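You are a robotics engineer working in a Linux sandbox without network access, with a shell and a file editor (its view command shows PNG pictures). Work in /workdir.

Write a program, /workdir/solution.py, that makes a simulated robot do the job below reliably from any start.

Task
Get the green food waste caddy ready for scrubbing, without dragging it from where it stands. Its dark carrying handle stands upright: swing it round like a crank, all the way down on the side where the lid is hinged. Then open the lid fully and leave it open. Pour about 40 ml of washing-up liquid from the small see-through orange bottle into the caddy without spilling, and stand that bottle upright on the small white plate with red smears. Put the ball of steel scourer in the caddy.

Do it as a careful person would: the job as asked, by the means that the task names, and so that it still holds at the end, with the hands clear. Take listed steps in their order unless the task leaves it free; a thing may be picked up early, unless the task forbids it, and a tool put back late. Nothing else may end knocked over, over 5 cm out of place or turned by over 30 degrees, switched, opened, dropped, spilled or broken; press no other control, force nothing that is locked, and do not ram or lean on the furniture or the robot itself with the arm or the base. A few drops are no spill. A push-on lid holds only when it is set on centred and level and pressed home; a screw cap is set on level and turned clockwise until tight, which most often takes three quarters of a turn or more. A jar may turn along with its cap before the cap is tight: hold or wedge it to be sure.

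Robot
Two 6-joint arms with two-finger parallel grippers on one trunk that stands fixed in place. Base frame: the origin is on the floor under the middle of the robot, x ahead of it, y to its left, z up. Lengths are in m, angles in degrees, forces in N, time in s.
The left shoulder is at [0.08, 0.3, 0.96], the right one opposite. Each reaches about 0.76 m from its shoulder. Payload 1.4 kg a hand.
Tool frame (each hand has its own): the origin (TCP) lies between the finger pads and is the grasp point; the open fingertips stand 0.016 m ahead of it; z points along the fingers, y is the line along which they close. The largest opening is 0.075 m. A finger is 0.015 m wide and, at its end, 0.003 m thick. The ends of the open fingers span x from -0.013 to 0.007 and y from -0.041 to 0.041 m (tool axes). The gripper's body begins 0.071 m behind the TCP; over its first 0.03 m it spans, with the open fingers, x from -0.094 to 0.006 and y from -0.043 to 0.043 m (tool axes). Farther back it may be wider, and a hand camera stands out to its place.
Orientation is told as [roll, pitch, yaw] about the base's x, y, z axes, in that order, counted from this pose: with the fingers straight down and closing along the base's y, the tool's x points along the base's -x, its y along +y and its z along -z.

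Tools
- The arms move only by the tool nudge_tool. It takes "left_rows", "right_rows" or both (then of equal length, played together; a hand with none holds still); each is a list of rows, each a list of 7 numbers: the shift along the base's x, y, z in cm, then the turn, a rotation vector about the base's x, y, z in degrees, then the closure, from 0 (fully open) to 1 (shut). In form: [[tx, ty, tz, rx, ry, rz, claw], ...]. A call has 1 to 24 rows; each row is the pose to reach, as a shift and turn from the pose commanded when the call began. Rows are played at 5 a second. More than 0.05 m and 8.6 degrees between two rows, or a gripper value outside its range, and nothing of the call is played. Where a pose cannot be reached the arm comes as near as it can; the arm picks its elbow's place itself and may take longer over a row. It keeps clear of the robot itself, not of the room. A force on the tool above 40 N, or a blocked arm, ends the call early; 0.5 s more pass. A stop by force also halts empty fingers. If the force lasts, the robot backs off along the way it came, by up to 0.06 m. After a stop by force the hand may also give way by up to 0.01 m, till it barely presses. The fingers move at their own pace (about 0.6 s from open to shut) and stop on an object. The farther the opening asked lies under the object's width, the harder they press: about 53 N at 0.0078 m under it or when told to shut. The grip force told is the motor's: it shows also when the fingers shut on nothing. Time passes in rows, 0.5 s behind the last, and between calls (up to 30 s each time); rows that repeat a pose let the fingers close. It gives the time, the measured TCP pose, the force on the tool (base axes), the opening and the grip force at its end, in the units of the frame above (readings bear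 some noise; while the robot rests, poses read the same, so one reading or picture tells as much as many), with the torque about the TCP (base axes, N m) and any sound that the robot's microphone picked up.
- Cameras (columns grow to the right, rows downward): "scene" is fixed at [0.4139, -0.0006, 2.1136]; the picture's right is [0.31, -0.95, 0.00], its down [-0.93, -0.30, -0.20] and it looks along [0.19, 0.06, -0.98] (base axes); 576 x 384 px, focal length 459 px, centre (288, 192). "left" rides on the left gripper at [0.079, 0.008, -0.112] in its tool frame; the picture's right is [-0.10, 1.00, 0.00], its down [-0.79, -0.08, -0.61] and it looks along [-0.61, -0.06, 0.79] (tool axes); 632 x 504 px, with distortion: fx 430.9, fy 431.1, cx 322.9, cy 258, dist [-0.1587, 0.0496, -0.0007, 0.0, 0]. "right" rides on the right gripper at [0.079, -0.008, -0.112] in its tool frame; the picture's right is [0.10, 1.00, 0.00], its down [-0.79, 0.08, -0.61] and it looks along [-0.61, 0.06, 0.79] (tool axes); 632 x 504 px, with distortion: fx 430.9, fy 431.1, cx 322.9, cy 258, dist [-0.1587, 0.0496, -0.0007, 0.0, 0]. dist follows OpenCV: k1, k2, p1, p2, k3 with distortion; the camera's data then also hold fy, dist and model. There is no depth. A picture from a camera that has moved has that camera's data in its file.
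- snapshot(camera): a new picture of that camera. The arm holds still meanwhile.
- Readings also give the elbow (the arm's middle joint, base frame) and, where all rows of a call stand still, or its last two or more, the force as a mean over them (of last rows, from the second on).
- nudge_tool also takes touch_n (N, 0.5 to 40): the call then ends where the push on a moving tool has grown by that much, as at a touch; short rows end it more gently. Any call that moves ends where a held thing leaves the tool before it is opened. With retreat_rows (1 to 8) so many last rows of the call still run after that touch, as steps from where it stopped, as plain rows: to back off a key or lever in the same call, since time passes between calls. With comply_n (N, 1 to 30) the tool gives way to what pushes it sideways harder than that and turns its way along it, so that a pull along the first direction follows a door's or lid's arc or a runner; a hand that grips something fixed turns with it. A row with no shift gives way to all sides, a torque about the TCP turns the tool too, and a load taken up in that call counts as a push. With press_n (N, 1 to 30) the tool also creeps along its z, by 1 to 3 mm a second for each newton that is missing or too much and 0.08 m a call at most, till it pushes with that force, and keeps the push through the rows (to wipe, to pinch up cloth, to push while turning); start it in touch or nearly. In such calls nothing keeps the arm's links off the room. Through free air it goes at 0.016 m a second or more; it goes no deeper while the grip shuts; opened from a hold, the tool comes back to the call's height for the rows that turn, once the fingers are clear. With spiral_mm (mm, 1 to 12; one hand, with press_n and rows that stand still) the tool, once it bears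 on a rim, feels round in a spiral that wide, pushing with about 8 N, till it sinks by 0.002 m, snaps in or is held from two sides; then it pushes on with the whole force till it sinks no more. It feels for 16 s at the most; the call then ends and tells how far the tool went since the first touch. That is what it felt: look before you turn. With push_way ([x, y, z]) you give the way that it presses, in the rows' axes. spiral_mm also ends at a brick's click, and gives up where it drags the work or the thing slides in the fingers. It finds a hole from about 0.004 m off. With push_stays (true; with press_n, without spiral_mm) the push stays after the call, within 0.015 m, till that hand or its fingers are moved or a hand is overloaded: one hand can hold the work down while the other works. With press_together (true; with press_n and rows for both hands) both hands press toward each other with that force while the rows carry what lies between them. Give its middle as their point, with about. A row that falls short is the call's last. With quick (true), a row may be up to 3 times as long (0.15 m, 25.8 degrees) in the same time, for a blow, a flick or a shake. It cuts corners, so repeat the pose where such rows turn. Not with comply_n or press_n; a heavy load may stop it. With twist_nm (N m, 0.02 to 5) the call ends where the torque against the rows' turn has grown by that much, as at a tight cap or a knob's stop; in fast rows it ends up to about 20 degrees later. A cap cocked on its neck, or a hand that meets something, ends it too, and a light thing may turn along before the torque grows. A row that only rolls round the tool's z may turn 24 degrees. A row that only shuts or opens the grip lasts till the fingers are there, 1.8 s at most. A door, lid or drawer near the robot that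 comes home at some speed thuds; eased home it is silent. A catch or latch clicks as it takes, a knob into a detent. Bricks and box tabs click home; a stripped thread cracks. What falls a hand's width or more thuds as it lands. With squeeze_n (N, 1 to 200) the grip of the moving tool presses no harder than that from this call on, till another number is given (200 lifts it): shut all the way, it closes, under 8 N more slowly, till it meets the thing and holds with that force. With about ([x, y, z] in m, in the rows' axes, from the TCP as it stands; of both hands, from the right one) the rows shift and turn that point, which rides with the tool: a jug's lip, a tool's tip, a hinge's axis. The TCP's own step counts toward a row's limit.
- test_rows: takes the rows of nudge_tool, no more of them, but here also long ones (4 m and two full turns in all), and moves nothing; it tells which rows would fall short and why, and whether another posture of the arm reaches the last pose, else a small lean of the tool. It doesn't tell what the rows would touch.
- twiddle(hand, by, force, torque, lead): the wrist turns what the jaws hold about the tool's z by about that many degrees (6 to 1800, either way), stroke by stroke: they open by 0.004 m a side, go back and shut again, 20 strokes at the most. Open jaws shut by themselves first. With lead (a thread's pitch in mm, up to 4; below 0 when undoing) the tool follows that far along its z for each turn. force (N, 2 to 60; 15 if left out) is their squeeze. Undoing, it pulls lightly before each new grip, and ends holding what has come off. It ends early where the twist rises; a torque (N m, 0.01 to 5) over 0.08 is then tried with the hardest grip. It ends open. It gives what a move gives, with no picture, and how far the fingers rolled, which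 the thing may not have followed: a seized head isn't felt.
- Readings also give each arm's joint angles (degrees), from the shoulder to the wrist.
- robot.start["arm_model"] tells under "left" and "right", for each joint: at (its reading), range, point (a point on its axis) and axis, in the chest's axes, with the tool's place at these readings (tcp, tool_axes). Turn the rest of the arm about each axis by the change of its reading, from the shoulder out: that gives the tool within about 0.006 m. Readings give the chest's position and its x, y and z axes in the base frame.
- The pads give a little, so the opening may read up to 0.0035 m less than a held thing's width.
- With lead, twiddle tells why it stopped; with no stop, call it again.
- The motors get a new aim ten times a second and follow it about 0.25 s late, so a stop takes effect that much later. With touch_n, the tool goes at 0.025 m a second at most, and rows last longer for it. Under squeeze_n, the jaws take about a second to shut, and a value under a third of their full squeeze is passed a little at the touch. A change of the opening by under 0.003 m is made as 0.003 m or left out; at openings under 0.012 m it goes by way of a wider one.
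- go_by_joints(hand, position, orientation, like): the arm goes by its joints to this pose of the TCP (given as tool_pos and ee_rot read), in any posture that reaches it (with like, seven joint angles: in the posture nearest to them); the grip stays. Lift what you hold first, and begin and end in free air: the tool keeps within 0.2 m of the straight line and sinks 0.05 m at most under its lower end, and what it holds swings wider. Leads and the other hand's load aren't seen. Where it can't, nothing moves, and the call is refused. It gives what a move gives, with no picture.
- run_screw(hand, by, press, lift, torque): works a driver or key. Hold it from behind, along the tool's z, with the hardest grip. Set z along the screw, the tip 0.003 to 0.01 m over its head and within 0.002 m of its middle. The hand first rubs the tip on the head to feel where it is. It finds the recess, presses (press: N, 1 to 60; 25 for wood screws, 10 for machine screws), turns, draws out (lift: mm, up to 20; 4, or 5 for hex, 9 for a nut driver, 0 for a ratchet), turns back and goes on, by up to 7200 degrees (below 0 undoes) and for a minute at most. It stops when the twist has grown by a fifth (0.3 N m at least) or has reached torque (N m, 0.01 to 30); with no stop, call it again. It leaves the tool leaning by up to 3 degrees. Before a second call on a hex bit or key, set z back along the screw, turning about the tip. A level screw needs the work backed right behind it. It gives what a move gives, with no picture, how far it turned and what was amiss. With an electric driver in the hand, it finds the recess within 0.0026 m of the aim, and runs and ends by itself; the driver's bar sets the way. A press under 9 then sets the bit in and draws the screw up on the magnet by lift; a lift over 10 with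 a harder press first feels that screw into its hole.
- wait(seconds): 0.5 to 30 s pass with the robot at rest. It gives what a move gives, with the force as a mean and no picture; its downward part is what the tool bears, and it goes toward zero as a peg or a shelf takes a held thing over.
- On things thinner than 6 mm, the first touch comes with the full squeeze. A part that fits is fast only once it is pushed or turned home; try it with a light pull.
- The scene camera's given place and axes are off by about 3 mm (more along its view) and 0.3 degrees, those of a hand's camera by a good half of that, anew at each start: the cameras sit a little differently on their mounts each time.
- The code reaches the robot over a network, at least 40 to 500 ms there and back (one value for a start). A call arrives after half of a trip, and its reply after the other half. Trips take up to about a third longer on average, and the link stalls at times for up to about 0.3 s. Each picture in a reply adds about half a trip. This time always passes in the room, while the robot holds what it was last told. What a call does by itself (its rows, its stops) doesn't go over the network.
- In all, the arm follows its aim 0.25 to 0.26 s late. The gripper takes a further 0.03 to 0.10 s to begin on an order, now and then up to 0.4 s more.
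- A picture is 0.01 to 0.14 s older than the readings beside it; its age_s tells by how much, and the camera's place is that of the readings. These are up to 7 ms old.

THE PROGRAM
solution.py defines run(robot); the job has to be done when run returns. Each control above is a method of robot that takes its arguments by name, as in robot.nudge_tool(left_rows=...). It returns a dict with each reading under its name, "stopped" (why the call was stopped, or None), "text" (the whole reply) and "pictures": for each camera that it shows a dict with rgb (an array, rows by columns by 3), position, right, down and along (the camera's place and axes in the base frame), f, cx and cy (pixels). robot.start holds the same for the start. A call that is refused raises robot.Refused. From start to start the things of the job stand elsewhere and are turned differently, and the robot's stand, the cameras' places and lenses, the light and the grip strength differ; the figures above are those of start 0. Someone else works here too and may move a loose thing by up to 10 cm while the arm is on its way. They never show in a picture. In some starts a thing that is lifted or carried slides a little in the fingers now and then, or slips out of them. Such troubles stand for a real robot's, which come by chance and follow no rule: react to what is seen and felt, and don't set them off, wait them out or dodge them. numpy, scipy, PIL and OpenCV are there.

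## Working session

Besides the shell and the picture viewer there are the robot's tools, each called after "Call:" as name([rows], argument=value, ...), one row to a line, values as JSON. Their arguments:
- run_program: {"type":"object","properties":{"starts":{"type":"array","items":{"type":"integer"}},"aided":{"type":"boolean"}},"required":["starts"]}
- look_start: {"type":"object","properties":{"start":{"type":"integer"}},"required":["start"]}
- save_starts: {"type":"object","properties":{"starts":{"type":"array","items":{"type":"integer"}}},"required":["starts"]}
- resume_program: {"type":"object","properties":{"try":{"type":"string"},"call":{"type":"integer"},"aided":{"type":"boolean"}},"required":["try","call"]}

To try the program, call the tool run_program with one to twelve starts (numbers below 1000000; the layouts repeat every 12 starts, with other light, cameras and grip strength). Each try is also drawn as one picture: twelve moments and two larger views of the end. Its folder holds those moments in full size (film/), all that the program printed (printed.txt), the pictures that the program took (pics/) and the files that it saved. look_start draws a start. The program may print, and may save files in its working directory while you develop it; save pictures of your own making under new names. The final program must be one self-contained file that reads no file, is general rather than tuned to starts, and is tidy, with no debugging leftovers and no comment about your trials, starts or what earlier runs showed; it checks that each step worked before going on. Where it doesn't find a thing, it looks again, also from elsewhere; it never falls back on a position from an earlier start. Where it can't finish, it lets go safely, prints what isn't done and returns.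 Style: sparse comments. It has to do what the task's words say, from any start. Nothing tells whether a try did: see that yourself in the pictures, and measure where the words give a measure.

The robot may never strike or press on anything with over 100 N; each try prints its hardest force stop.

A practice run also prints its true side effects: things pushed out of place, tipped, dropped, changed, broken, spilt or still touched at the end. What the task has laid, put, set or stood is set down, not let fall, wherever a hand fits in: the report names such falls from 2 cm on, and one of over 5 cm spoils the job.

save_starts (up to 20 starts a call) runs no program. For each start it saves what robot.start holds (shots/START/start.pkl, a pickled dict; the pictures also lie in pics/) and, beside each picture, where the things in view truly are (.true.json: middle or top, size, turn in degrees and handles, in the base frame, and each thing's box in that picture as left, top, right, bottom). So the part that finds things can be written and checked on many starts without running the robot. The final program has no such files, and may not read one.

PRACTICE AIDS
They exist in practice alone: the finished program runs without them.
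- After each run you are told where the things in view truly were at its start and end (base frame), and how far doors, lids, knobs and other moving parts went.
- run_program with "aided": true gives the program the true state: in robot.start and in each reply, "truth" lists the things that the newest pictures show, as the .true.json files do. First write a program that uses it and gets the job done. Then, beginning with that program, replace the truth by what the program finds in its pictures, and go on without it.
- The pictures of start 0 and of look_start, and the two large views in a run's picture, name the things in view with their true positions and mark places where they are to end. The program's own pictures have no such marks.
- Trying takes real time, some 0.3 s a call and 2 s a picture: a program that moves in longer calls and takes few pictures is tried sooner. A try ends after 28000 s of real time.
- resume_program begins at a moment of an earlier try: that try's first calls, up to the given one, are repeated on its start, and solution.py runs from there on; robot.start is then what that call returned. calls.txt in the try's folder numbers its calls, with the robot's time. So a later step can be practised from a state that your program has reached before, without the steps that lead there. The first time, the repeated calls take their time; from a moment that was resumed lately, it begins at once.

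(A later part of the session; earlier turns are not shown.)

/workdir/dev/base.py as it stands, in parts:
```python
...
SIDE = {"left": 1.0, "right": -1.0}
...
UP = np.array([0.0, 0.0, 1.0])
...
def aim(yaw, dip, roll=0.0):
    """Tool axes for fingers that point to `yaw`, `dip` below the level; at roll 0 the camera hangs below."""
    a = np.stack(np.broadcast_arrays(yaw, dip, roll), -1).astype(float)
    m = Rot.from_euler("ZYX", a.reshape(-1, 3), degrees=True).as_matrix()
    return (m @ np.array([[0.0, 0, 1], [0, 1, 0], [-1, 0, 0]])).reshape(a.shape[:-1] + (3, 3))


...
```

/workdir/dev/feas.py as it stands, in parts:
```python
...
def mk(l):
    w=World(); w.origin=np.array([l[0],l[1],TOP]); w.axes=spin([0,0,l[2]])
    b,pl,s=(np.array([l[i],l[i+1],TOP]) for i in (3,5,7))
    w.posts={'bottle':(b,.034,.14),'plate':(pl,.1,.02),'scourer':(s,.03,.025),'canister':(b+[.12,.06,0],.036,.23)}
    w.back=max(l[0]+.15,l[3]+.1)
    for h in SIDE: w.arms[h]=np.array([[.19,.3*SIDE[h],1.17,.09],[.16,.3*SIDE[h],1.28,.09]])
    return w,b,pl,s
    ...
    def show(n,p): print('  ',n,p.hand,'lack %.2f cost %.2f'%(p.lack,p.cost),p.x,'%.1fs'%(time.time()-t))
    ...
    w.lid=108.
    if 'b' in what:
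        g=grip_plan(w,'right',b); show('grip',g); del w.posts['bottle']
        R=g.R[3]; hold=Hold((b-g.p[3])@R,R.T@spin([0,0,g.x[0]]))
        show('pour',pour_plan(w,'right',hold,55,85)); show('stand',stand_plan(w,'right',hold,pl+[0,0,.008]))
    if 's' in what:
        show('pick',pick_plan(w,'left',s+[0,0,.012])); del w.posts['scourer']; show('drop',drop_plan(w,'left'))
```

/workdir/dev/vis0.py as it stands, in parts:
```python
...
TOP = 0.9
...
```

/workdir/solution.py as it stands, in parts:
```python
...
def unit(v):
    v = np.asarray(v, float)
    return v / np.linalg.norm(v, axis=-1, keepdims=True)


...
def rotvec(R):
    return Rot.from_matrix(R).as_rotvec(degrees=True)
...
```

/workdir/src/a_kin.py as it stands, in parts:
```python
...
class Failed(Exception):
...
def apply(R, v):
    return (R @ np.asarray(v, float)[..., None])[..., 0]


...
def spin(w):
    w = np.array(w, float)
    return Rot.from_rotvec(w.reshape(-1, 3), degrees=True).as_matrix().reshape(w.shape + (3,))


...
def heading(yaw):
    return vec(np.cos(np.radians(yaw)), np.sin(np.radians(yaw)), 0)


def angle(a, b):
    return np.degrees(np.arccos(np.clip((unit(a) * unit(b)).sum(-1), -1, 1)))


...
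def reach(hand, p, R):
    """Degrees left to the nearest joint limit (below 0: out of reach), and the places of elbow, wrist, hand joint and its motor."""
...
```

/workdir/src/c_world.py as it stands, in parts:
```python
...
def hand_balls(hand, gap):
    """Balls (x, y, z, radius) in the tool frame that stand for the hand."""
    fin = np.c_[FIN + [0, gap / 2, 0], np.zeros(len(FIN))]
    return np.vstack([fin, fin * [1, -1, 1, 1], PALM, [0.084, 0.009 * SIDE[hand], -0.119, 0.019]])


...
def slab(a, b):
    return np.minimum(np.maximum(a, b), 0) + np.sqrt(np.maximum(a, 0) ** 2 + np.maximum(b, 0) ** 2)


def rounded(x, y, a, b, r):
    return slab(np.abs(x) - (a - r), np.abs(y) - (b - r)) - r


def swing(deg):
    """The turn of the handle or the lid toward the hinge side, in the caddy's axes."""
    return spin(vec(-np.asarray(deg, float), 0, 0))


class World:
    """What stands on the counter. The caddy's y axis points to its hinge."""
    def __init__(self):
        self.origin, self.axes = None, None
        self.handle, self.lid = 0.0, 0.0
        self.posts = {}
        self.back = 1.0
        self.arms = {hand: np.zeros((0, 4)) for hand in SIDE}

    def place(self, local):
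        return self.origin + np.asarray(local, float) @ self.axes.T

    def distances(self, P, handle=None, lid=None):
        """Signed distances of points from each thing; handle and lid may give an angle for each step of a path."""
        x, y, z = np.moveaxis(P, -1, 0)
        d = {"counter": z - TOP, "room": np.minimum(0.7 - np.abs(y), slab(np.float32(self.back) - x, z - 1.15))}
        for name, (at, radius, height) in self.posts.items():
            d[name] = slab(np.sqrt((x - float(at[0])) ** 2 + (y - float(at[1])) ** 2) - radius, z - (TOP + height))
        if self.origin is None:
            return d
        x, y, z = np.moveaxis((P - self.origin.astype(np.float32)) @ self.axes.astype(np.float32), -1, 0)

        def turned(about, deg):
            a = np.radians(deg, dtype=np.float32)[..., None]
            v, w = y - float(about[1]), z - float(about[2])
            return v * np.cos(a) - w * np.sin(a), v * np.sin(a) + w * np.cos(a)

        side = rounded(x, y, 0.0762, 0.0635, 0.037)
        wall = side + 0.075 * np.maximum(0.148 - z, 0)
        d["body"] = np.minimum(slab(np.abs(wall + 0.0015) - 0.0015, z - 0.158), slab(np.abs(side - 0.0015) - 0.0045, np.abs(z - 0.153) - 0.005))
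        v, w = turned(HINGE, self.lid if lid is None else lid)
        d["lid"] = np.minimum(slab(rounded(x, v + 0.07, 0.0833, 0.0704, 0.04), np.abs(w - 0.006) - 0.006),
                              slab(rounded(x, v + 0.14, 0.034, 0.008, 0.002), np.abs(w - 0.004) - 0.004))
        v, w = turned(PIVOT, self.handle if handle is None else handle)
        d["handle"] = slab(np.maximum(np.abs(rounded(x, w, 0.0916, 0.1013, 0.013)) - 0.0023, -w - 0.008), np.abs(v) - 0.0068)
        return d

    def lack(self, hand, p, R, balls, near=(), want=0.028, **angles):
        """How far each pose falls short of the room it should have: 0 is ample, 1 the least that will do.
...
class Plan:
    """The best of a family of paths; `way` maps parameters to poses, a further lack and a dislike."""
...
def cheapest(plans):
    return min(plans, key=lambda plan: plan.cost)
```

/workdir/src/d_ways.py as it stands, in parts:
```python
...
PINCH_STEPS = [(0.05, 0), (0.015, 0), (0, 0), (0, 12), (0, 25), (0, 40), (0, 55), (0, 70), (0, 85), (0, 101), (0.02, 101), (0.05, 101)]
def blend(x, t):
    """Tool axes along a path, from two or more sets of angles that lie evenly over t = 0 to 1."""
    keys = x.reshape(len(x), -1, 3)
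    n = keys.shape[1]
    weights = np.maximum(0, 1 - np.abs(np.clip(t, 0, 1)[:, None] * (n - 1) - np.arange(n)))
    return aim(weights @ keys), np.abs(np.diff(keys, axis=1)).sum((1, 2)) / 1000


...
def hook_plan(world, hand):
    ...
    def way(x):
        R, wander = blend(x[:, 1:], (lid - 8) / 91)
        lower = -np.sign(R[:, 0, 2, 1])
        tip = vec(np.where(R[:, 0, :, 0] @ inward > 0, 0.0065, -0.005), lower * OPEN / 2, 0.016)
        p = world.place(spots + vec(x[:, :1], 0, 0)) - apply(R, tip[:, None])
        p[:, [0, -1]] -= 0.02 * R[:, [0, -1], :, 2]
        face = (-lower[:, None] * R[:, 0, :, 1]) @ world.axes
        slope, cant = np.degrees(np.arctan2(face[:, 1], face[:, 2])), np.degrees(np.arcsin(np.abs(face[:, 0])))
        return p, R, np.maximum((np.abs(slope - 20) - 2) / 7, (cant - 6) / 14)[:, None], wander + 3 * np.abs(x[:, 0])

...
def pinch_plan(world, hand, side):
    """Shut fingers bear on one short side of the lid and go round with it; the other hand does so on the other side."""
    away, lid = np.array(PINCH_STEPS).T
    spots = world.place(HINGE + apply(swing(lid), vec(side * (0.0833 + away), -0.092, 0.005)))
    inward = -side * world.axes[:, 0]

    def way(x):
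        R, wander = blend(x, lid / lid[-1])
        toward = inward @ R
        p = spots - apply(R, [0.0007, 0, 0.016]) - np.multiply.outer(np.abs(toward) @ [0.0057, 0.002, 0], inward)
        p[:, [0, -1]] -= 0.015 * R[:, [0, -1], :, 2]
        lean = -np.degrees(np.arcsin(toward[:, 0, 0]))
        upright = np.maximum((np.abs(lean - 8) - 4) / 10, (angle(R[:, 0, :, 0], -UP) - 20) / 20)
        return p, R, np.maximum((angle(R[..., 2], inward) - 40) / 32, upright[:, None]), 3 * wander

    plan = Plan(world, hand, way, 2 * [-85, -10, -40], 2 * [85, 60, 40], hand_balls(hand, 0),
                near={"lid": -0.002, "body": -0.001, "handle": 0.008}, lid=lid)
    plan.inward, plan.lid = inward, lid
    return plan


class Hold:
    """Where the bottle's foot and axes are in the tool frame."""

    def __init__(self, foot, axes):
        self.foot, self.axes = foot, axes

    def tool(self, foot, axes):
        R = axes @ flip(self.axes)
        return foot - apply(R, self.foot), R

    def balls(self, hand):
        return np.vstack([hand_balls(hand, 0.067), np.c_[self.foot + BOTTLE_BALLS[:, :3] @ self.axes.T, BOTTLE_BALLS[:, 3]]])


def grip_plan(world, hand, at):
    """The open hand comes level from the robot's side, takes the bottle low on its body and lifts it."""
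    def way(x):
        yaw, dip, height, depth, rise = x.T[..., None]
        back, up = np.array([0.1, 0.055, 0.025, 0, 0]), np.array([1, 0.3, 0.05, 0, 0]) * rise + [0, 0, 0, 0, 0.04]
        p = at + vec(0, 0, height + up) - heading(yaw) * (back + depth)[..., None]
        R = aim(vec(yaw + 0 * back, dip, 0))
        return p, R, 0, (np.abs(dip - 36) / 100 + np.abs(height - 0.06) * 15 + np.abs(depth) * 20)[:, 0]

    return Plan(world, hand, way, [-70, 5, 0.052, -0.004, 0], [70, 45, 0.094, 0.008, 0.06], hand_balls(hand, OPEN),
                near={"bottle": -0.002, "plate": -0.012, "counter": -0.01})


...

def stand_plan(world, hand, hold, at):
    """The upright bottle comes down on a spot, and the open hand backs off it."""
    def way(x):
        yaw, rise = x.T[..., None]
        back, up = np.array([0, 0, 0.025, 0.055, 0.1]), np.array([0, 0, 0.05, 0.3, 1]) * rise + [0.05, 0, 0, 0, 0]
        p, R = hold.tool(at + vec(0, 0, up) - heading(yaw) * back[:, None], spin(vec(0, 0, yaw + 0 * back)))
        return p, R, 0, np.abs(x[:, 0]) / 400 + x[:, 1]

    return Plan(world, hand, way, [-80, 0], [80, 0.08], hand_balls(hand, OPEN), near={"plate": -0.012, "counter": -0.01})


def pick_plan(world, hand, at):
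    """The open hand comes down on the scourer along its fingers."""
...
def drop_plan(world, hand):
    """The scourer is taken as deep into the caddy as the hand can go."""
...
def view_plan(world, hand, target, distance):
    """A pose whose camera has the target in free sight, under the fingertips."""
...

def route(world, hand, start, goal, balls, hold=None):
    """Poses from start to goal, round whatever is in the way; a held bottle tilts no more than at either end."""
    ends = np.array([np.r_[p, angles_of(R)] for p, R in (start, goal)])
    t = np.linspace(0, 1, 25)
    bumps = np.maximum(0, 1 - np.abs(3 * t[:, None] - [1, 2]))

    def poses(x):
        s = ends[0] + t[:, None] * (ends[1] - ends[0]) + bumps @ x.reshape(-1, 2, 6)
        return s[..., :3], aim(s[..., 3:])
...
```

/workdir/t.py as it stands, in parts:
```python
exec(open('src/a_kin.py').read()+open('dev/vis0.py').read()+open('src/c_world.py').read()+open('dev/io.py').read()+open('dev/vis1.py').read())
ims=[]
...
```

```bash
cd /workdir; python - <<'E'
s=open('src/c_world.py').read()
s=s.replace('''        for name, (at, radius, height) in self.posts.items():
            d[name] = slab(np.sqrt((x - float(at[0])) ** 2 + (y - float(at[1])) ** 2) - radius, z - (TOP + height))
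''','''        for name, at in self.things.items():
            r = np.sqrt((x - float(at[0])) ** 2 + (y - float(at[1])) ** 2)
            d[name] = np.min([slab(r - radius, z - float(at[2] + height)) for radius, height in TIERS[name]], 0)
''').replace("self.posts = {}","self.things = {}")
s=s.replace('''LENS = ''','''TIERS = {"bottle": [(0.034, 0.103), (0.026, 0.114), (0.013, 0.139)], "plate": [(0.1, 0.02)],
         "scourer": [(0.03, 0.025)], "canister": [(0.04, 0.23)]}
LENS = ''')
s=s.replace("[0.084, 0.009 * SIDE[hand], -0.119, 0.019]","[0.083, 0.008 * SIDE[hand], -0.117, 0.017]")
open('src/c_world.py','w').write(s)
s=open('src/d_ways.py').read()
s=s.replace("0.02 * R[:, [0, -1], :, 2]","0.02 * R[..., 2][:, [0, -1]]").replace("0.015 * R[:, [0, -1], :, 2]","0.015 * R[..., 2][:, [0, -1]]")
a=s.index("def grip_plan"); b=s.index("def stand_plan")
s=s[:a]+'''def grip_plan(world, hand, by_neck=False):
    """The open hand comes at the bottle from the side, takes it by its body or its neck and lifts it."""
    at = world.things["bottle"]

    def way(x):
        yaw, dip, height, depth, rise = x.T[..., None]
        back, up = np.array([0.1, 0.06, 0.025, 0, 0]), np.array([1, 0.3, 0.05, 0, 0]) * rise + [0, 0, 0, 0, 0.035]
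        p = at + vec(0, 0, height + up) - heading(yaw) * (back + depth)[..., None]
        R = aim(vec(yaw + 0 * back, dip, 0))
        return p, R, 0, (np.abs(dip - 20) / 100 + np.abs(height - 0.066) * 10 + np.abs(depth) * 20 + np.abs(yaw) / 400 + rise)[:, 0]

    lo, hi = ([-85, -10, 0.126, -0.004, 0], [85, 25, 0.13, 0.006, 0.06]) if by_neck else ([-85, 10, 0.056, -0.004, 0], [85, 24, 0.084, 0.006, 0.06])
    plan = Plan(world, hand, way, lo, hi, hand_balls(hand, OPEN), near={"bottle": -0.002, "plate": -0.012, "counter": -0.012}, want=0.024)
    R = plan.R[3]
    plan.hold, plan.by_neck = Hold((at - plan.p[3]) @ R, R.T @ spin(plan.x[0] * UP)), by_neck
    return plan


def pour_poses(world, hold, x, tilts, last):
    """The bottle tilts with its lip over the opening; the lip comes lower as the tilt nears `last`."""
    yaw, twist, dx, dy, height, slope = x.T[..., None]
    axes = spin(vec(0, 0, yaw - twist)) @ spin(vec(0, tilts, 0)) @ spin(vec(0, 0, twist))
    lip = world.place(vec(dx, dy, 0.158 + height + slope * np.maximum(last - tilts, 0))) - 0.008 * heading(yaw - twist)
    return hold.tool(lip - 0.139 * axes[..., 2], axes)


def pour_plan(world, hand, hold, first, last):
    def way(x):
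        p, R = pour_poses(world, hold, x, np.linspace(first, last + 5, 6), last)
        stream = hold.foot + 0.149 * hold.axes[:, 2] - np.multiply.outer([0, 0.03, 0.065], R[:, -1, 2])
        wets = (0.022 - (stream @ [-0.477, 0, 0.879] + 0.0054).min(0)) / 0.014
        misses = (rounded(x[:, 2], x[:, 3], 0.073, 0.06, 0.034) + 0.048 + 0.1 * (x[:, 4] - 0.09)) / 0.024
        return p, R, np.maximum(wets, misses)[:, None], 4 * x[:, 4] + 8 * np.hypot(x[:, 2], x[:, 3]) + np.abs(np.abs(x[:, 1]) - 90) / 200

    return cheapest(Plan(world, hand, way, [-110, lo, -0.045, -0.035, 0.03, 0], [110, hi, 0.045, 0.035, 0.16, 0.003], hold.balls(hand), want=0.024)
                    for lo, hi in ((-160, -20), (20, 160)))


'''+s[b:]
s=s.replace('''hand_balls(hand, OPEN), near={"plate": -0.012, "counter": -0.01})''','''hand_balls(hand, OPEN), near={"plate": -0.012, "counter": -0.012}, want=0.024)''')
s=s.replace("[-80, 0], [80, 0.08]","[-85, 0], [85, 0.08]")
open('src/d_ways.py','w').write(s)
s=open('dev/feas.py').read()
s=s.replace("w.posts={'bottle':(b,.034,.14),'plate':(pl,.1,.02),'scourer':(s,.03,.025),'canister':(b+[.12,.06,0],.036,.23)}","w.things={'bottle':b,'plate':pl,'scourer':s,'canister':b+[.12,.06,0]}")
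a=s.index("    if 'b' in what"); 
s=s[:a]+'''    if 'b' in what:
        for h in SIDE: show('grip',grip_plan(w,h))
        show('neck',grip_plan(w,'right',True)); del w.things['bottle']
        R=aim([0,20,0]); hold=Hold(np.array([0,0,-.066])@R,R.T)
        for h in SIDE: show('pour',pour_plan(w,h,hold,55,85)); show('stand',stand_plan(w,h,hold,pl+[0,0,.008]))
    if 's' in what:
        show('pick',pick_plan(w,'left',s+[0,0,.012])); del w.things['scourer']; show('drop',drop_plan(w,'left'))
'''
open('dev/feas.py','w').write(s)
E
OMP_NUM_THREADS=1 python dev/feas.py fh > /tmp/a.txt 2>&1 & OMP_NUM_THREADS=1 python dev/feas.py b > /tmp/b.txt 2>&1; wait; cat /tmp/a.txt /tmp/b.txt
```

```text
-- 0 (0.691, 0.137, -39)
   fork left lack 0.00 cost 0.07 [ -0.765 -34.914  -4.331 -14.618 -34.901  -4.344 -83.046] 0.5s
   fork right lack 2.44 cost 6.69 [ -1.     28.775  -7.057 -26.669  59.635  -4.112 -79.97 ] 0.7s
   fork55 left lack 0.00 cost 0.03 [ -0.776 -35.178   1.534 -14.17  -37.403   0.915 -40.465] 1.3s
   hook left lack 0.00 cost 0.05 [ -0.003 -25.056   1.789  71.574 -25.742  -4.33   40.409 -25.993  -4.682  38.853] 2.9s
   pinch left lack 0.00 cost 0.00 [-36.993  10.924  -2.933 -37.236  10.84   -3.112] 3.3s
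   pinch right lack 3.43 cost 9.69 [ 39.851  -5.143 -31.062  39.772 -10.    -40.   ] 3.6s
-- 1 (0.527, 0.021, 163)
   fork left lack 0.00 cost 0.08 [  0.778 -21.599  -6.302  13.761 -21.053   1.496  89.197] 0.4s
   fork right lack 0.00 cost 0.09 [  0.728 -10.003  13.885  11.039  -5.978   0.937  88.46 ] 0.8s
   fork55 left lack 0.00 cost 0.03 [ 0.728 -9.747  4.879 13.475 -8.33   4.017 40.655] 1.6s
   hook left lack 0.00 cost 0.03 [  0.006 -47.508   8.293 -69.892 -46.41    6.389 -66.211 -49.193   5.511 -71.125] 3.4s
   pinch left lack 0.00 cost 0.00 [-24.249   4.188 -13.127 -24.178   4.239 -13.346] 3.8s
   pinch right lack 1.55 cost 3.70 [80.931 -0.859 10.01  82.494 -6.826  7.292] 4.2s
-- 2 (0.678, 0.025, 119)
   fork left lack 0.00 cost 0.10 [  0.684 -48.657  16.687  10.355 -43.284   3.159  87.148] 0.4s
   fork right lack 1.66 cost 4.04 [  0.169 -10.19   -9.675   3.708  -0.382  20.152  79.534] 0.8s
   fork55 left lack 0.00 cost 0.03 [  0.739 -58.069  12.226  14.828 -56.49   12.134  41.927] 1.5s
   hook left lack 0.70 cost 1.09 [  0.022 -42.651  -6.182 -64.856 -59.312 -10.    -84.018 -72.646  -1.989   9.513] 2.8s
   pinch left lack 0.00 cost 0.00 [-30.747   2.248  15.458 -30.399   2.209  15.444] 3.3s
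   pinch right lack 1.53 cost 3.60 [ 52.974  -0.932 -27.259  53.034   0.544 -31.059] 3.7s
-- 3 (0.544, 0.055, 105)
   fork left lack 0.00 cost 0.11 [  0.66  -61.246  26.271  12.352 -51.244  12.361  97.804] 0.4s
   fork right lack 0.32 cost 0.47 [ -0.733  82.609  10.866  -6.271  71.384  10.909 -84.982] 0.8s
   fork55 left lack 0.00 cost 0.04 [  0.718 -60.892  28.885  15.516 -58.968  18.813  44.239] 1.7s
   hook left lack 0.92 cost 1.74 [  0.023 -67.449   4.323 -65.863  -3.5    26.887 -92.845 -12.872  10.313 -94.367] 3.4s
   pinch left lack 0.00 cost 0.00 [-61.754   8.786  -3.652 -61.769   8.727  -3.35 ] 3.9s
   pinch right lack 0.00 cost 0.00 [67.798 15.11   2.802 67.72  15.246  2.848] 4.4s
-- 4 (0.597, 0, -118)
   fork left lack 1.44 cost 3.40 [ -1.    -78.102   5.444  -8.07  -52.326 -10.    -64.314] 0.3s
   fork right lack 0.10 cost 0.23 [ 0.843 46.97  -8.188  1.675 30.494  8.332 88.953] 0.8s
   fork55 right lack 0.00 cost 0.03 [ 0.739 65.215 11.712 15.189 64.407  6.475 42.049] 1.6s
   hook right lack 0.00 cost 0.02 [  0.     16.663  11.066 -71.652  16.732   7.883 -70.562  12.82    1.351 -70.517] 3.7s
   pinch left lack 0.84 cost 1.39 [-69.324  -7.531   8.814 -51.276  -7.533  -3.586] 4.1s
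   pinch right lack 0.00 cost 0.00 [46.592  6.12   1.147 46.617  6.12   1.4  ] 4.6s
-- 5 (0.516, 0.024, 177)
   fork left lack 0.00 cost 0.09 [  0.77  -10.192  17.877   8.501 -12.264   0.769  83.279] 0.4s
   fork right lack 0.00 cost 0.14 [  0.726 -12.798  15.64    8.583  35.73   -1.923  82.054] 0.9s
   fork55 left lack 0.00 cost 0.03 [ 0.774 -3.415  5.937 14.845 -3.398  6.4   42.141] 1.6s
   hook left lack 0.00 cost 0.04 [  0.    -65.683  17.871 -78.972 -65.719   2.218 -62.188 -65.51    2.081 -55.19 ] 3.5s
   pinch left lack 0.00 cost 0.00 [-17.239   8.621  -9.215 -17.313   8.773  -9.252] 4.0s
   pinch right lack 1.84 cost 4.79 [78.018  7.442 -8.421 79.829 -4.842 17.316] 4.3s
-- 6 (0.634, -0.008, -54)
   fork left lack 0.00 cost 0.09 [ -0.757 -56.486  11.43  -14.389 -55.965  -2.298 -86.471] 0.4s
   fork right lack 1.15 cost 2.49 [ -1.    -18.675   0.397  10.672   4.73   -9.725 -85.383] 0.7s
   fork55 left lack 0.00 cost 0.05 [ -0.818 -43.796   6.149  -7.746 -35.721  -0.892 -46.29 ] 1.4s
   hook left lack 0.00 cost 0.02 [ -0.    -30.246   3.29   70.539 -30.322  -7.244  77.137 -28.623 -10.     79.094] 3.2s
   pinch left lack 0.00 cost 0.00 [-52.535   7.996  15.119 -52.438   8.066  15.162] 3.6s
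   pinch right lack 1.38 cost 3.16 [ 78.536  -7.575 -22.621  41.985 -10.    -40.   ] 3.8s
-- 7 (0.629, 0.09, 72)
   fork left lack 0.99 cost 1.83 [ -0.466 -71.608  16.624  25.218 -49.69    5.434  80.015] 0.3s
   fork right lack 0.00 cost 0.08 [ -0.765  74.318   1.697 -14.392  83.921  -1.533 -81.408] 0.7s
   fork55 right lack 0.00 cost 0.03 [ -0.743  71.912   9.274 -14.271  72.851   7.811 -41.806] 1.4s
   hook right lack 1.59 cost 3.85 [-0.018 44.99  -3.975 76.096  1.502 -1.82  77.882 45.494  3.883 79.802] 2.6s
   pinch left lack 0.24 cost 0.33 [-63.838  -4.875   8.433 -60.982 -10.      7.295] 3.0s
   pinch right lack 0.00 cost 0.00 [43.671  7.106  2.115 43.603  7.185  2.299] 3.5s
-- 8 (0.56, 0.049, 29)
   fork left lack 0.10 cost 0.24 [ -0.748  11.398  29.378 -13.388 -12.214   4.852 -79.953] 0.4s
   fork right lack 0.00 cost 0.09 [ -0.781  40.838  -7.986 -10.264  39.668   7.607 -86.099] 0.8s
   fork55 right lack 0.00 cost 0.03 [ -0.793  28.779  -0.974 -13.517  29.279  -0.92  -41.133] 1.5s
   hook right lack 0.00 cost 0.07 [-0.001 65.168 14.766 74.61  52.149  5.34  58.027 52.235  4.128 34.608] 3.2s
   pinch left lack 1.20 cost 2.56 [-75.336   0.947  -3.986 -72.574   2.101  -3.919] 3.5s
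   pinch right lack 0.00 cost 0.00 [24.499  5.338  7.394 24.659  5.281  7.357] 4.0s
-- 9 (0.507, -0.014, 155)
   fork left lack 0.00 cost 0.08 [  0.749 -28.783  10.39   13.793 -29.696  11.334  90.501] 0.4s
   fork right lack 0.09 cost 0.22 [ 0.644 -6.602 25.121  8.599 14.023 10.991 97.37 ] 0.8s
   fork55 left lack 0.00 cost 0.03 [  0.738 -27.59    9.144  13.024 -27.918   8.815  43.792] 1.5s
   hook left lack 0.00 cost 0.06 [  0.001 -68.132  16.013 -78.333 -63.282   5.517 -66.259 -66.697   6.215 -45.037] 3.1s
   pinch left lack 0.00 cost 0.00 [-46.109   6.97   -2.661 -45.728   6.973  -2.734] 3.6s
   pinch right lack 1.11 cost 2.29 [83.911 -0.824  4.371 79.709 -8.297 10.686] 3.9s
-- 10 (0.505, 0.094, 163)
   fork left lack 0.00 cost 0.08 [  0.764 -26.435   0.861   8.591 -29.494   2.276  82.31 ] 0.4s
   fork right lack 0.01 cost 0.11 [ 0.667 -1.407 17.159  7.5    4.142  1.626 86.643] 0.7s
   fork55 left lack 0.00 cost 0.03 [  0.771 -18.225  -0.899  14.543 -17.556  -0.274  40.391] 1.4s
   hook left lack 0.00 cost 0.05 [  0.    -51.123  11.96  -74.242 -52.671   2.705 -66.724 -53.104   0.226 -38.273] 3.0s
   pinch left lack 0.00 cost 0.00 [-26.625  11.524   8.08  -26.573  11.466   8.423] 3.4s
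   pinch right lack 1.49 cost 3.60 [ 85.    -10.      7.927  85.    -10.    -27.836] 3.7s
-- 11 (0.512, 0.016, -6)
   fork left lack 0.00 cost 0.07 [ -0.748  -3.198   3.146 -13.709  -0.619   3.31  -81.962] 0.4s
   fork right lack 0.00 cost 0.08 [ -0.764   2.877  -4.889 -12.975   4.352  -0.442 -85.642] 0.7s
   fork55 left lack 0.00 cost 0.03 [ -0.667 -14.31   21.66  -15.734 -14.691  21.071 -45.986] 1.4s
   hook right lack 0.00 cost 0.01 [ 0.    56.437 20.896 83.516 55.496 18.035 84.017 55.793 13.892 84.988] 3.1s
   pinch left lack 0.00 cost 0.00 [-8.978  4.624  9.194 -9.102  4.187  9.202] 3.5s
   pinch right lack 1.79 cost 4.54 [ 85.      0.331 -11.978  76.711 -10.    -17.498] 3.8s
-- 0 (0.691, 0.137, -39)
   grip left lack 0.24 cost 0.77 [-37.83   11.219   0.084   0.006   0.01 ] 0.2s
   grip right lack 0.00 cost 0.09 [-37.176  19.98    0.066   0.      0.   ] 0.5s
   neck right lack 0.00 cost 0.60 [-0.035 20.005  0.126  0.     0.   ] 0.7s
   pour left lack 0.31 cost 0.74 [ 15.056 -89.089  -0.     -0.      0.083   0.001] 1.1s
   stand left lack 0.00 cost 0.03 [-11.557   0.   ] 1.3s
   pour right lack 1.23 cost 3.47 [ 37.108 101.525  -0.045  -0.035   0.075   0.   ] 1.5s
   stand right lack 0.00 cost 0.00 [-0.001  0.   ] 1.7s
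-- 1 (0.527, 0.021, 163)
   grip left lack 2.65 cost 7.54 [-11.41   11.944   0.08    0.005   0.015] 0.1s
   grip right lack 0.00 cost 0.15 [ 1.816 24.     0.076  0.     0.   ] 0.3s
   neck right lack 0.00 cost 0.62 [ 7.175 19.971  0.126  0.     0.   ] 0.6s
   pour left lack 0.31 cost 0.74 [-88.058  89.405   0.      0.      0.083   0.002] 1.0s
   stand left lack 0.00 cost 0.06 [-25.436   0.   ] 1.2s
   pour right lack 0.31 cost 0.75 [-3.959 87.76   0.     0.     0.083  0.002] 1.6s
   stand right lack 0.00 cost 0.00 [-0.012  0.   ] 1.8s
-- 2 (0.678, 0.025, 119)
   grip left lack 2.26 cost 6.19 [-38.922  10.      0.068   0.006   0.044] 0.1s
   grip right lack 0.00 cost 0.12 [47.188 20.018  0.066 -0.     0.   ] 0.3s
   neck right lack 0.00 cost 0.60 [ 0.309 19.989  0.126 -0.     0.   ] 0.5s
   pour left lack 0.31 cost 0.89 [-42.042  88.821   0.012  -0.007   0.091   0.001] 0.9s
   stand left lack 0.00 cost 0.07 [-27.909   0.   ] 1.1s
   pour right lack 1.83 cost 5.41 [ -7.874 107.829   0.045   0.027   0.069   0.001] 1.4s
   stand right lack 0.00 cost 0.00 [0. 0.] 1.6s
-- 3 (0.544, 0.055, 105)
   grip left lack 2.38 cost 6.69 [-30.893  10.      0.068   0.006   0.048] 0.1s
   grip right lack 0.00 cost 0.11 [44.253 20.017  0.066 -0.     0.   ] 0.3s
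   neck right lack 0.00 cost 0.60 [-0.017 19.993  0.126  0.     0.   ] 0.5s
   pour left lack 0.31 cost 0.74 [-86.879  86.601   0.      0.      0.081   0.002] 1.0s
   stand left lack 0.00 cost 0.06 [-24.965   0.   ] 1.1s
   pour right lack 0.31 cost 0.80 [ 90.445 -89.63   -0.007   0.      0.085   0.001] 1.5s
   stand right lack 0.00 cost 0.00 [0.003 0.   ] 1.7s
-- 4 (0.597, 0, -118)
   grip left lack 2.98 cost 8.51 [-44.36   10.      0.066   0.006   0.026] 0.1s
   grip right lack 0.00 cost 0.07 [25.993 19.992  0.066  0.     0.   ] 0.3s
   neck right lack 0.00 cost 0.60 [-0.225 19.948  0.126  0.     0.   ] 0.5s
   pour left lack 0.31 cost 0.74 [-21.054  88.921  -0.     -0.      0.082   0.003] 0.9s
   stand left lack 0.00 cost 0.07 [-29.671   0.   ] 1.1s
   pour right lack 0.31 cost 0.74 [ 0.733 89.756 -0.     0.     0.083  0.002] 1.5s
   stand right lack 0.00 cost 0.00 [-0.018  0.   ] 1.7s
-- 5 (0.516, 0.024, 177)
   grip left lack 2.92 cost 8.35 [-46.459  10.      0.065   0.006   0.025] 0.1s
   grip right lack 0.00 cost 0.09 [34.908 19.989  0.066 -0.     0.   ] 0.3s
   neck right lack 0.00 cost 0.60 [-0.381 20.045  0.126 -0.     0.   ] 0.6s
   pour left lack 0.31 cost 0.74 [-46.292  89.79   -0.     -0.      0.083   0.002] 1.0s
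   stand left lack 0.80 cost 1.21 [-58.154   0.   ] 1.2s
   pour right lack 0.31 cost 0.74 [-30.809  88.954  -0.     -0.      0.082   0.001] 1.6s
   stand right lack 0.00 cost 0.00 [0.012 0.   ] 1.8s
-- 6 (0.634, -0.008, -54)
   grip left lack 3.76 cost 11.22 [-34.742  10.      0.066   0.006   0.   ] 0.1s
   grip right lack 1.89 cost 5.09 [ 3.309 13.186  0.084  0.006  0.02 ] 0.2s
   neck right lack 0.58 cost 1.69 [ 3.194 -2.366  0.13   0.006  0.02 ] 0.4s
   pour left lack 0.31 cost 0.74 [-22.333 -88.783  -0.      0.      0.082   0.001] 0.8s
   stand left lack 3.05 cost 8.47 [-46.455   0.   ] 0.8s
   pour right lack 0.31 cost 0.75 [ 14.547 -88.42   -0.      0.      0.083   0.001] 1.2s
   stand right lack 0.00 cost 0.00 [-0.003  0.   ] 1.4s
-- 7 (0.629, 0.09, 72)
   grip left lack 1.86 cost 5.01 [-48.358  10.      0.072   0.006   0.024] 0.1s
   grip right lack 0.00 cost 0.06 [21.637 20.029  0.066 -0.     0.   ] 0.3s
   neck right lack 0.00 cost 0.60 [-0.175 19.967  0.126  0.     0.   ] 0.6s
   pour left lack 0.42 cost 1.41 [-67.506  91.364   0.026   0.014   0.156   0.   ] 1.0s
   stand left lack 0.00 cost 0.04 [-14.671   0.   ] 1.1s
   pour right lack 0.31 cost 0.92 [ 48.45  -89.695  -0.021  -0.005   0.086   0.001] 1.5s
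   stand right lack 0.00 cost 0.00 [0.011 0.   ] 1.7s
-- 8 (0.56, 0.049, 29)
   grip left lack 3.32 cost 9.71 [-34.572  10.018   0.065   0.006   0.011] 0.1s
   grip right lack 0.00 cost 0.14 [ 0.097 24.     0.076 -0.     0.   ] 0.3s
   neck right lack 0.00 cost 0.62 [ 0.202 19.086  0.126 -0.     0.001] 0.5s
   pour left lack 0.31 cost 0.74 [ 21.395 -88.049   0.     -0.      0.081   0.003] 1.0s
   stand left lack 1.66 cost 3.85 [-48.017   0.   ] 1.1s
   pour right lack 0.31 cost 0.74 [ 58.456 -87.422  -0.      0.      0.08    0.002] 1.5s
   stand right lack 0.00 cost 0.00 [-0.003  0.   ] 1.7s
-- 9 (0.507, -0.014, 155)
   grip left lack 3.08 cost 9.07 [-26.473  10.      0.077   0.006   0.019] 0.1s
   grip right lack 0.00 cost 0.12 [48.342 20.019  0.066 -0.     0.   ] 0.3s
   neck right lack 0.00 cost 0.60 [ 0.023 19.958  0.126 -0.     0.   ] 0.5s
   pour left lack 0.31 cost 0.74 [-52.363  89.7     0.      0.      0.082   0.002] 1.0s
   stand left lack 1.69 cost 4.03 [-49.853   0.   ] 1.1s
   pour right lack 0.31 cost 0.74 [-33.679  89.602  -0.     -0.      0.083   0.003] 1.5s
   stand right lack 0.00 cost 0.00 [-0.002  0.   ] 1.7s
-- 10 (0.505, 0.094, 163)
   grip left lack 1.34 cost 3.15 [-37.62   13.978   0.067  -0.      0.015] 0.2s
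   grip right lack 0.00 cost 0.12 [45.849 19.995  0.066  0.     0.   ] 0.4s
   neck right lack 0.00 cost 0.60 [ 0.02  20.003  0.126 -0.     0.   ] 0.7s
   pour left lack 0.31 cost 0.75 [-19.801  88.623   0.     -0.001   0.084   0.002] 1.1s
   stand left lack 0.00 cost 0.04 [-16.95   0.  ] 1.3s
   pour right lack 0.31 cost 0.75 [-6.386 84.917  0.    -0.     0.08   0.001] 1.7s
   stand right lack 0.00 cost 0.00 [-0.004  0.   ] 1.9s
-- 11 (0.512, 0.016, -6)
   grip left lack 1.09 cost 2.59 [-39.58   10.      0.079   0.006   0.033] 0.2s
   grip right lack 0.00 cost 0.11 [-34.834  20.09    0.066  -0.      0.021] 0.4s
   neck right lack 0.00 cost 0.60 [-0.032 19.971  0.126  0.     0.   ] 0.7s
   pour left lack 0.31 cost 0.74 [ 21.236 -87.018  -0.      0.001   0.079   0.002] 1.1s
   stand left lack 0.00 cost 0.09 [-37.66   0.  ] 1.3s
   pour right lack 0.31 cost 0.74 [ 23.54  -89.396   0.001   0.      0.082   0.003] 1.8s
   stand right lack 0.00 cost 0.00 [-0.002  0.   ] 2.0s
```

```bash
cd /workdir
python - <<'E'
s=open('src/d_ways.py').read()
s=s.replace("wets = (0.022 - (stream @ [-0.477, 0, 0.879] + 0.0054).min(0)) / 0.014","wets = (0.0175 - (stream @ [-0.477, 0, 0.879] + 0.0054).min(0)) / 0.011")
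a=s.index("    away, lid = np.array(PINCH_STEPS).T"); b=s.index("class Hold")
s=s[:a]+'''    away, lid = np.array(PINCH_STEPS).T
    inward = -side * world.axes[:, 0]

    def way(x):
        R, wander = blend(x[:, 1:], lid / lid[-1])
        toward = inward @ R
        spots = world.place(HINGE + apply(swing(lid), vec(side * (0.0833 + away), -x[:, :1], 0.005)))
        p = spots - apply(R, [0.0007, 0, 0.016]) - np.multiply.outer(np.abs(toward) @ [0.0057, 0.002, 0], inward)
        p[:, [0, -1]] -= 0.015 * R[..., 2][:, [0, -1]]
        lean = -np.degrees(np.arcsin(toward[:, 0, 0]))
        upright = np.maximum((np.abs(lean - 8) - 4) / 10, (angle(R[:, 0, :, 0], -UP) - 20) / 20)
        return p, R, np.maximum((angle(R[..., 2], inward) - 45) / 30, upright[:, None]), 3 * wander + 10 * np.abs(x[:, 0] - 0.085)

    plan = Plan(world, hand, way, [0.04] + 2 * [-85, -10, -40], [0.095] + 2 * [85, 60, 40], hand_balls(hand, 0),
                near={"lid": -0.002, "body": -0.001, "handle": 0.008}, lid=lid)
    plan.inward, plan.lid = inward, lid
    return plan


'''+s[b:]
s=s.replace('''def route(''','''def escape_plan(world, hand, p, R, balls):
    """A short straight move out of a tight place."""
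    def way(x):
        return p + x[:, None] * np.linspace(0.25, 1, 4)[:, None], np.broadcast_to(R, (len(x), 4, 3, 3)), 0, 3 * np.linalg.norm(x, axis=1)

    return Plan(world, hand, way, [-0.07, -0.07, -0.02], [0.07, 0.07, 0.07], balls)


def route(''')
open('src/d_ways.py','w').write(s)
E
cat > src/e_rig.py <<'E'


# ---------------------------------------------------------------- motion

class Rig:
    """Moves the hands to true poses: `error` is how a hand truly lies off its reading, `slack` how it trails its command."""

    def __init__(self, robot):
        self.robot, self.now = robot, robot.start
        self.world = World()
        self.cmd = {hand: self.read(hand) for hand in SIDE}
        self.claw = {hand: 0.0 for hand in SIDE}
        self.error = {hand: np.zeros(6) for hand in SIDE}
        self.slack = {hand: np.zeros(6) for hand in SIDE}
        self.mount = {hand: np.zeros(3) for hand in SIDE}
        self.parked = set()

    def read(self, hand):
        R = Rot.from_euler("xyz", self.now[hand + "_ee_rot"], degrees=True).as_matrix() @ np.diag([-1.0, 1, -1])
        return np.array(self.now[hand + "_tool_pos"], float), R

    def pose(self, hand):
        p, R = self.read(hand)
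        return p + self.error[hand][:3], spin(self.error[hand][3:]) @ R

    def gap(self, hand):
        return float(self.now[hand + "_finger_gap"])

    def command_for(self, hand, p, R):
        """The command for a true pose; if that is out of reach, the hand leans about its fingertips."""
        off = self.slack[hand] - self.error[hand]
        p, R = p + off[:3], spin(off[3:]) @ R
        if reach(hand, p, R)[0] > 0.7:
            return p, R
        tries = np.random.default_rng(0).normal(size=(3000, 6)) * np.linspace(0.1, 6, 3000)[:, None]
        Rs = spin(tries[:, 3:]) @ R
        ps = p + 0.016 * (R[:, 2] - Rs[..., 2]) + tries[:, :3] * 0.0006
        size = np.linalg.norm(tries * [2, 2, 2, 1, 1, 1], axis=1)
        k = np.argmin(size + 30 * np.maximum(0.7 - reach(hand, ps, Rs)[0], 0))
        return ps[k], Rs[k]

    def play(self, rows, **options):
        """Plays commanded poses; False if the robot stopped early."""
        for first in range(0, len(next(iter(rows.values()))), 24):
            args = {}
            for hand, poses in rows.items():
                p0, R0 = self.cmd[hand]
                part = poses[first:first + 24]
                args[hand + "_rows"] = [[*map(float, 100 * (p - p0)), *map(float, rotvec(R @ R0.T)), self.claw[hand]] for p, R in part]
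                self.cmd[hand] = part[-1]
            self.now = self.robot.nudge_tool(**args, **options)
            if self.now["stopped"] or "out of reach" in self.now["text"]:
                for hand in rows:
                    self.cmd[hand], self.slack[hand] = self.read(hand), np.zeros(6)
                return False
        return True

    def follow(self, paths, step=0.02, turn=6.0, **options):
        """Takes the hands through true poses, in rows of at most `step` m and `turn` degrees."""
        goals = {hand: [self.cmd[hand]] + [self.command_for(hand, p, R) for p, R in poses] for hand, poses in paths.items()}
        legs = {hand: np.array([np.r_[b[0] - a[0], rotvec(b[1] @ a[1].T)] for a, b in zip(g, g[1:])]) for hand, g in goals.items()}
        effort = np.max([np.maximum(np.linalg.norm(d[:, :3], axis=1) / step, np.linalg.norm(d[:, 3:], axis=1) / turn) for d in legs.values()], 0)
        done = np.r_[0, np.cumsum(effort + 1e-6)]
        at = np.interp(np.linspace(0, done[-1], int(done[-1]) + 2)[1:], done, np.arange(len(done)))
        leg = np.minimum(at.astype(int), len(effort) - 1)
        self.parked -= set(paths)
        return self.play({hand: [(goals[hand][k][0] + f * legs[hand][k, :3], spin(f * legs[hand][k, 3:]) @ goals[hand][k][1])
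                                 for k, f in zip(leg, at - leg)] for hand in paths}, **options)

    def move(self, paths, **options):
        if not self.follow(paths, **options):
            raise Failed("a move was stopped: %s" % (self.now["stopped"] or "out of reach"))

    def settle(self, goals, point=(0, 0, 0.016), within=0.001, tries=3):
        """Takes up the slack till a point of each hand is where it should be."""
        for _ in range(tries):
            late = {}
            for hand, (p, R) in goals.items():
                q, S = self.pose(hand)
                miss, twist = p - q + (R - S) @ point, rotvec(R @ S.T)
                twist = twist * 0.7 * (np.linalg.norm(twist) > 2)
                if np.linalg.norm(miss) > within or twist.any():
                    self.slack[hand] += np.r_[np.clip(miss, -0.012, 0.012), np.clip(twist, -3, 3)]
                    self.slack[hand] = np.clip(self.slack[hand], -np.repeat([0.03, 6], 3), np.repeat([0.03, 6], 3))
                    late[hand] = [(p, R)]
            if not late:
                return
            self.move(late, step=0.01)

    def goto(self, hand, pose, step=0.015, **options):
        self.move({hand: [pose]}, step=step)
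        self.settle({hand: pose}, **options)

    def grip(self, hand, gap, force=None):
        self.claw[hand] = float(1 - gap / OPEN)
        self.play({hand: [self.cmd[hand]] * (3 if force else 1)}, **({"squeeze_n": force} if force else {}))

    def mind_arms(self):
        for hand in SIDE:
            p, R = self.pose(hand)
            _, elbow, wrist, joint, _ = reach(hand, p, R)
            self.world.arms[hand] = np.array([[*(p - 0.015 * R[:, 2]), 0.045], [*(p + R @ [-0.044, 0, -0.08]), 0.085], [*(p + R @ LENS), 0.025],
                                              [*joint, 0.08], [*wrist, 0.06], [*(wrist + elbow) / 2, 0.07]])

    def travel(self, hand, goal, balls=None, hold=None):
        self.mind_arms()
        if balls is None:
            balls = hold.balls(hand) if hold else hand_balls(hand, OPEN)
        p, R = self.pose(hand)
        if self.world.lack(hand, p[None, None], R[None, None], balls, want=0.02)[0, 0] > 1:
            self.move({hand: escape_plan(self.world, hand, p, R, balls).poses()}, step=0.012)
        path = route(self.world, hand, self.pose(hand), goal, balls, hold)
        self.error[hand], self.slack[hand] = np.zeros(6), np.r_[0, 0, 0.004, 0, 0, 0]
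        self.move({hand: path}, step=0.025 if hold else 0.035, turn=7.0)

    def rest_pose(self, hand):
        return np.array([0.22, 0.32 * SIDE[hand], 1.13]), aim([0, 48, 0])

    def park(self, *hands):
        for hand in hands:
            if hand not in self.parked:
                self.travel(hand, self.rest_pose(hand))
                self.parked.add(hand)
        self.mind_arms()

    def rise(self):
        """Up from beside the counter's edge to the rest poses."""
        paths = {}
        for hand in SIDE:
            x, y, z = self.read(hand)[0]
            paths[hand] = [(np.array([min(x, 0.29), y, max(z, 1.0)]), aim([0, 85, 0])), self.rest_pose(hand)]
        self.move(paths, step=0.03, turn=7.0)
        self.parked = set(SIDE)
        self.mind_arms()
E
cat > dev/s1.py <<'E'


class Spy:
    def __init__(self, robot):
        self.r = robot; self.start = robot.start; self.Refused = robot.Refused
    def __getattr__(self, k): return getattr(self.r, k)

def run(robot):
    np.set_printoptions(suppress=True, precision=3, linewidth=200)
    g = Rig(robot); w = g.world
    g.rise()
    T = {t["name"]: t for t in robot.snapshot(camera="scene")["truth"]}
    l, h = T["food waste caddy lid"], T["food waste caddy handle"]
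    v = unit(np.array(l["pivot"][:2]) - l["handles"][0][:2])
    w.origin, w.axes = np.array([*h["pivot"][:2], 0.9]), np.array([[v[1], v[0], 0], [-v[0], v[1], 0], [0, 0, 1]])
    for k, n in (("bottle", "washing-up liquid bottle"), ("plate", "side plate"), ("scourer", "steel scourer")):
        w.things[k] = np.array([*T[n]["centre"][:2], 0.9])
    w.things["canister"] = w.things["bottle"] + [0.12, 0.06, 0]
    def rep(h, tag, pose):
        p, R = g.read(h); print(tag, h, g.now["time_s"], "miss", (1000 * (p - pose[0])).round(1), rotvec(R @ pose[1].T).round(1), "slack", (g.slack[h] * [1e3, 1e3, 1e3, 1, 1, 1]).round(1))
    for h in SIDE:
        robot.snapshot(camera=h)
        pl = view_plan(w, h, w.place([0, 0, 0.15]), 0.28)
        g.travel(h, pl.poses()[0]); rep(h, "view", pl.poses()[0]); robot.snapshot(camera=h)
        g.park(h)
    pl = cheapest([grip_plan(w, "right"), grip_plan(w, "right", True)])
    g.travel("right", pl.poses()[0]); rep("right", "pre", pl.poses()[0]); robot.snapshot(camera="right")
    g.goto("right", pl.poses()[1]); rep("right", "pre2", pl.poses()[1]); robot.snapshot(camera="right")
    pl = pick_plan(w, "left", w.things["scourer"] + [0, 0, 0.012])
    g.travel("left", pl.poses()[0]); rep("left", "pre", pl.poses()[0]); robot.snapshot(camera="left")
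    g.goto("left", pl.poses()[1]); rep("left", "pre2", pl.poses()[1]); robot.snapshot(camera="left")
    robot.snapshot(camera="scene")
    g.park("left", "right")
E
cat src/*.py dev/s1.py > solution.py; OMP_NUM_THREADS=1 python dev/feas.py h | grep -A3 -E "^-- (2|3|7|4|9) "
```

```text
-- 2 (0.678, 0.025, 119)
   hook left lack 0.93 cost 1.82 [  0.023 -42.047  -5.491 -67.701 -67.926  -9.105  22.043 -26.365  -4.489  13.251] 1.2s
   pinch left lack 0.00 cost 0.00 [  0.085 -66.947  11.614   7.46  -67.23   11.834   7.615] 1.6s
   pinch right lack 0.92 cost 2.09 [ 0.046 47.517 15.41   7.991 57.989 -5.574 14.518] 2.0s
-- 3 (0.544, 0.055, 105)
   hook left lack 0.94 cost 1.72 [  0.024 -70.503   2.369 -69.116  20.798  17.605 -63.838  12.033   6.383 -76.021] 1.4s
   pinch left lack 0.00 cost 0.00 [  0.085 -32.047   9.396   1.809 -32.088   9.219   1.545] 1.8s
   pinch right lack 0.00 cost 0.00 [ 0.085 69.011 14.742  5.894 69.674 14.866  5.85 ] 2.2s
-- 4 (0.597, 0, -118)
   hook left lack 0.00 cost 0.06 [ -0.      2.232  14.35  104.442   0.928   0.365  87.068 -12.947 -10.     86.109] 1.6s
   pinch left lack 0.67 cost 1.04 [  0.066 -71.852  -1.701   8.074 -52.811  -3.303   7.473] 2.0s
   pinch right lack 0.00 cost 0.00 [ 0.085 25.857  4.699 -8.574 25.684  4.497 -8.702] 2.4s
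--
-- 7 (0.629, 0.09, 72)
   hook right lack 1.30 cost 3.13 [ -0.021  51.124 -10.     60.564  27.391   1.554   2.358  23.608   7.079  80.014] 1.3s
   pinch left lack 0.00 cost 0.10 [  0.084 -63.726   5.777  10.57  -64.985  14.902  32.1  ] 1.7s
   pinch right lack 0.00 cost 0.00 [ 0.085 56.518  5.757 -0.612 56.885  5.846 -0.403] 2.1s
--
-- 9 (0.507, -0.014, 155)
   hook left lack 0.00 cost 0.02 [  0.001 -62.438  11.011 -71.42  -61.051   8.867 -64.926 -57.45    6.191 -64.335] 1.7s
   pinch left lack 0.00 cost 0.00 [  0.085 -55.528  14.616   8.029 -55.79   14.681   8.116] 2.2s
   pinch right lack 1.11 cost 2.29 [ 0.086 85.     3.82   4.499 76.597  4.318  9.712] 2.6s
```

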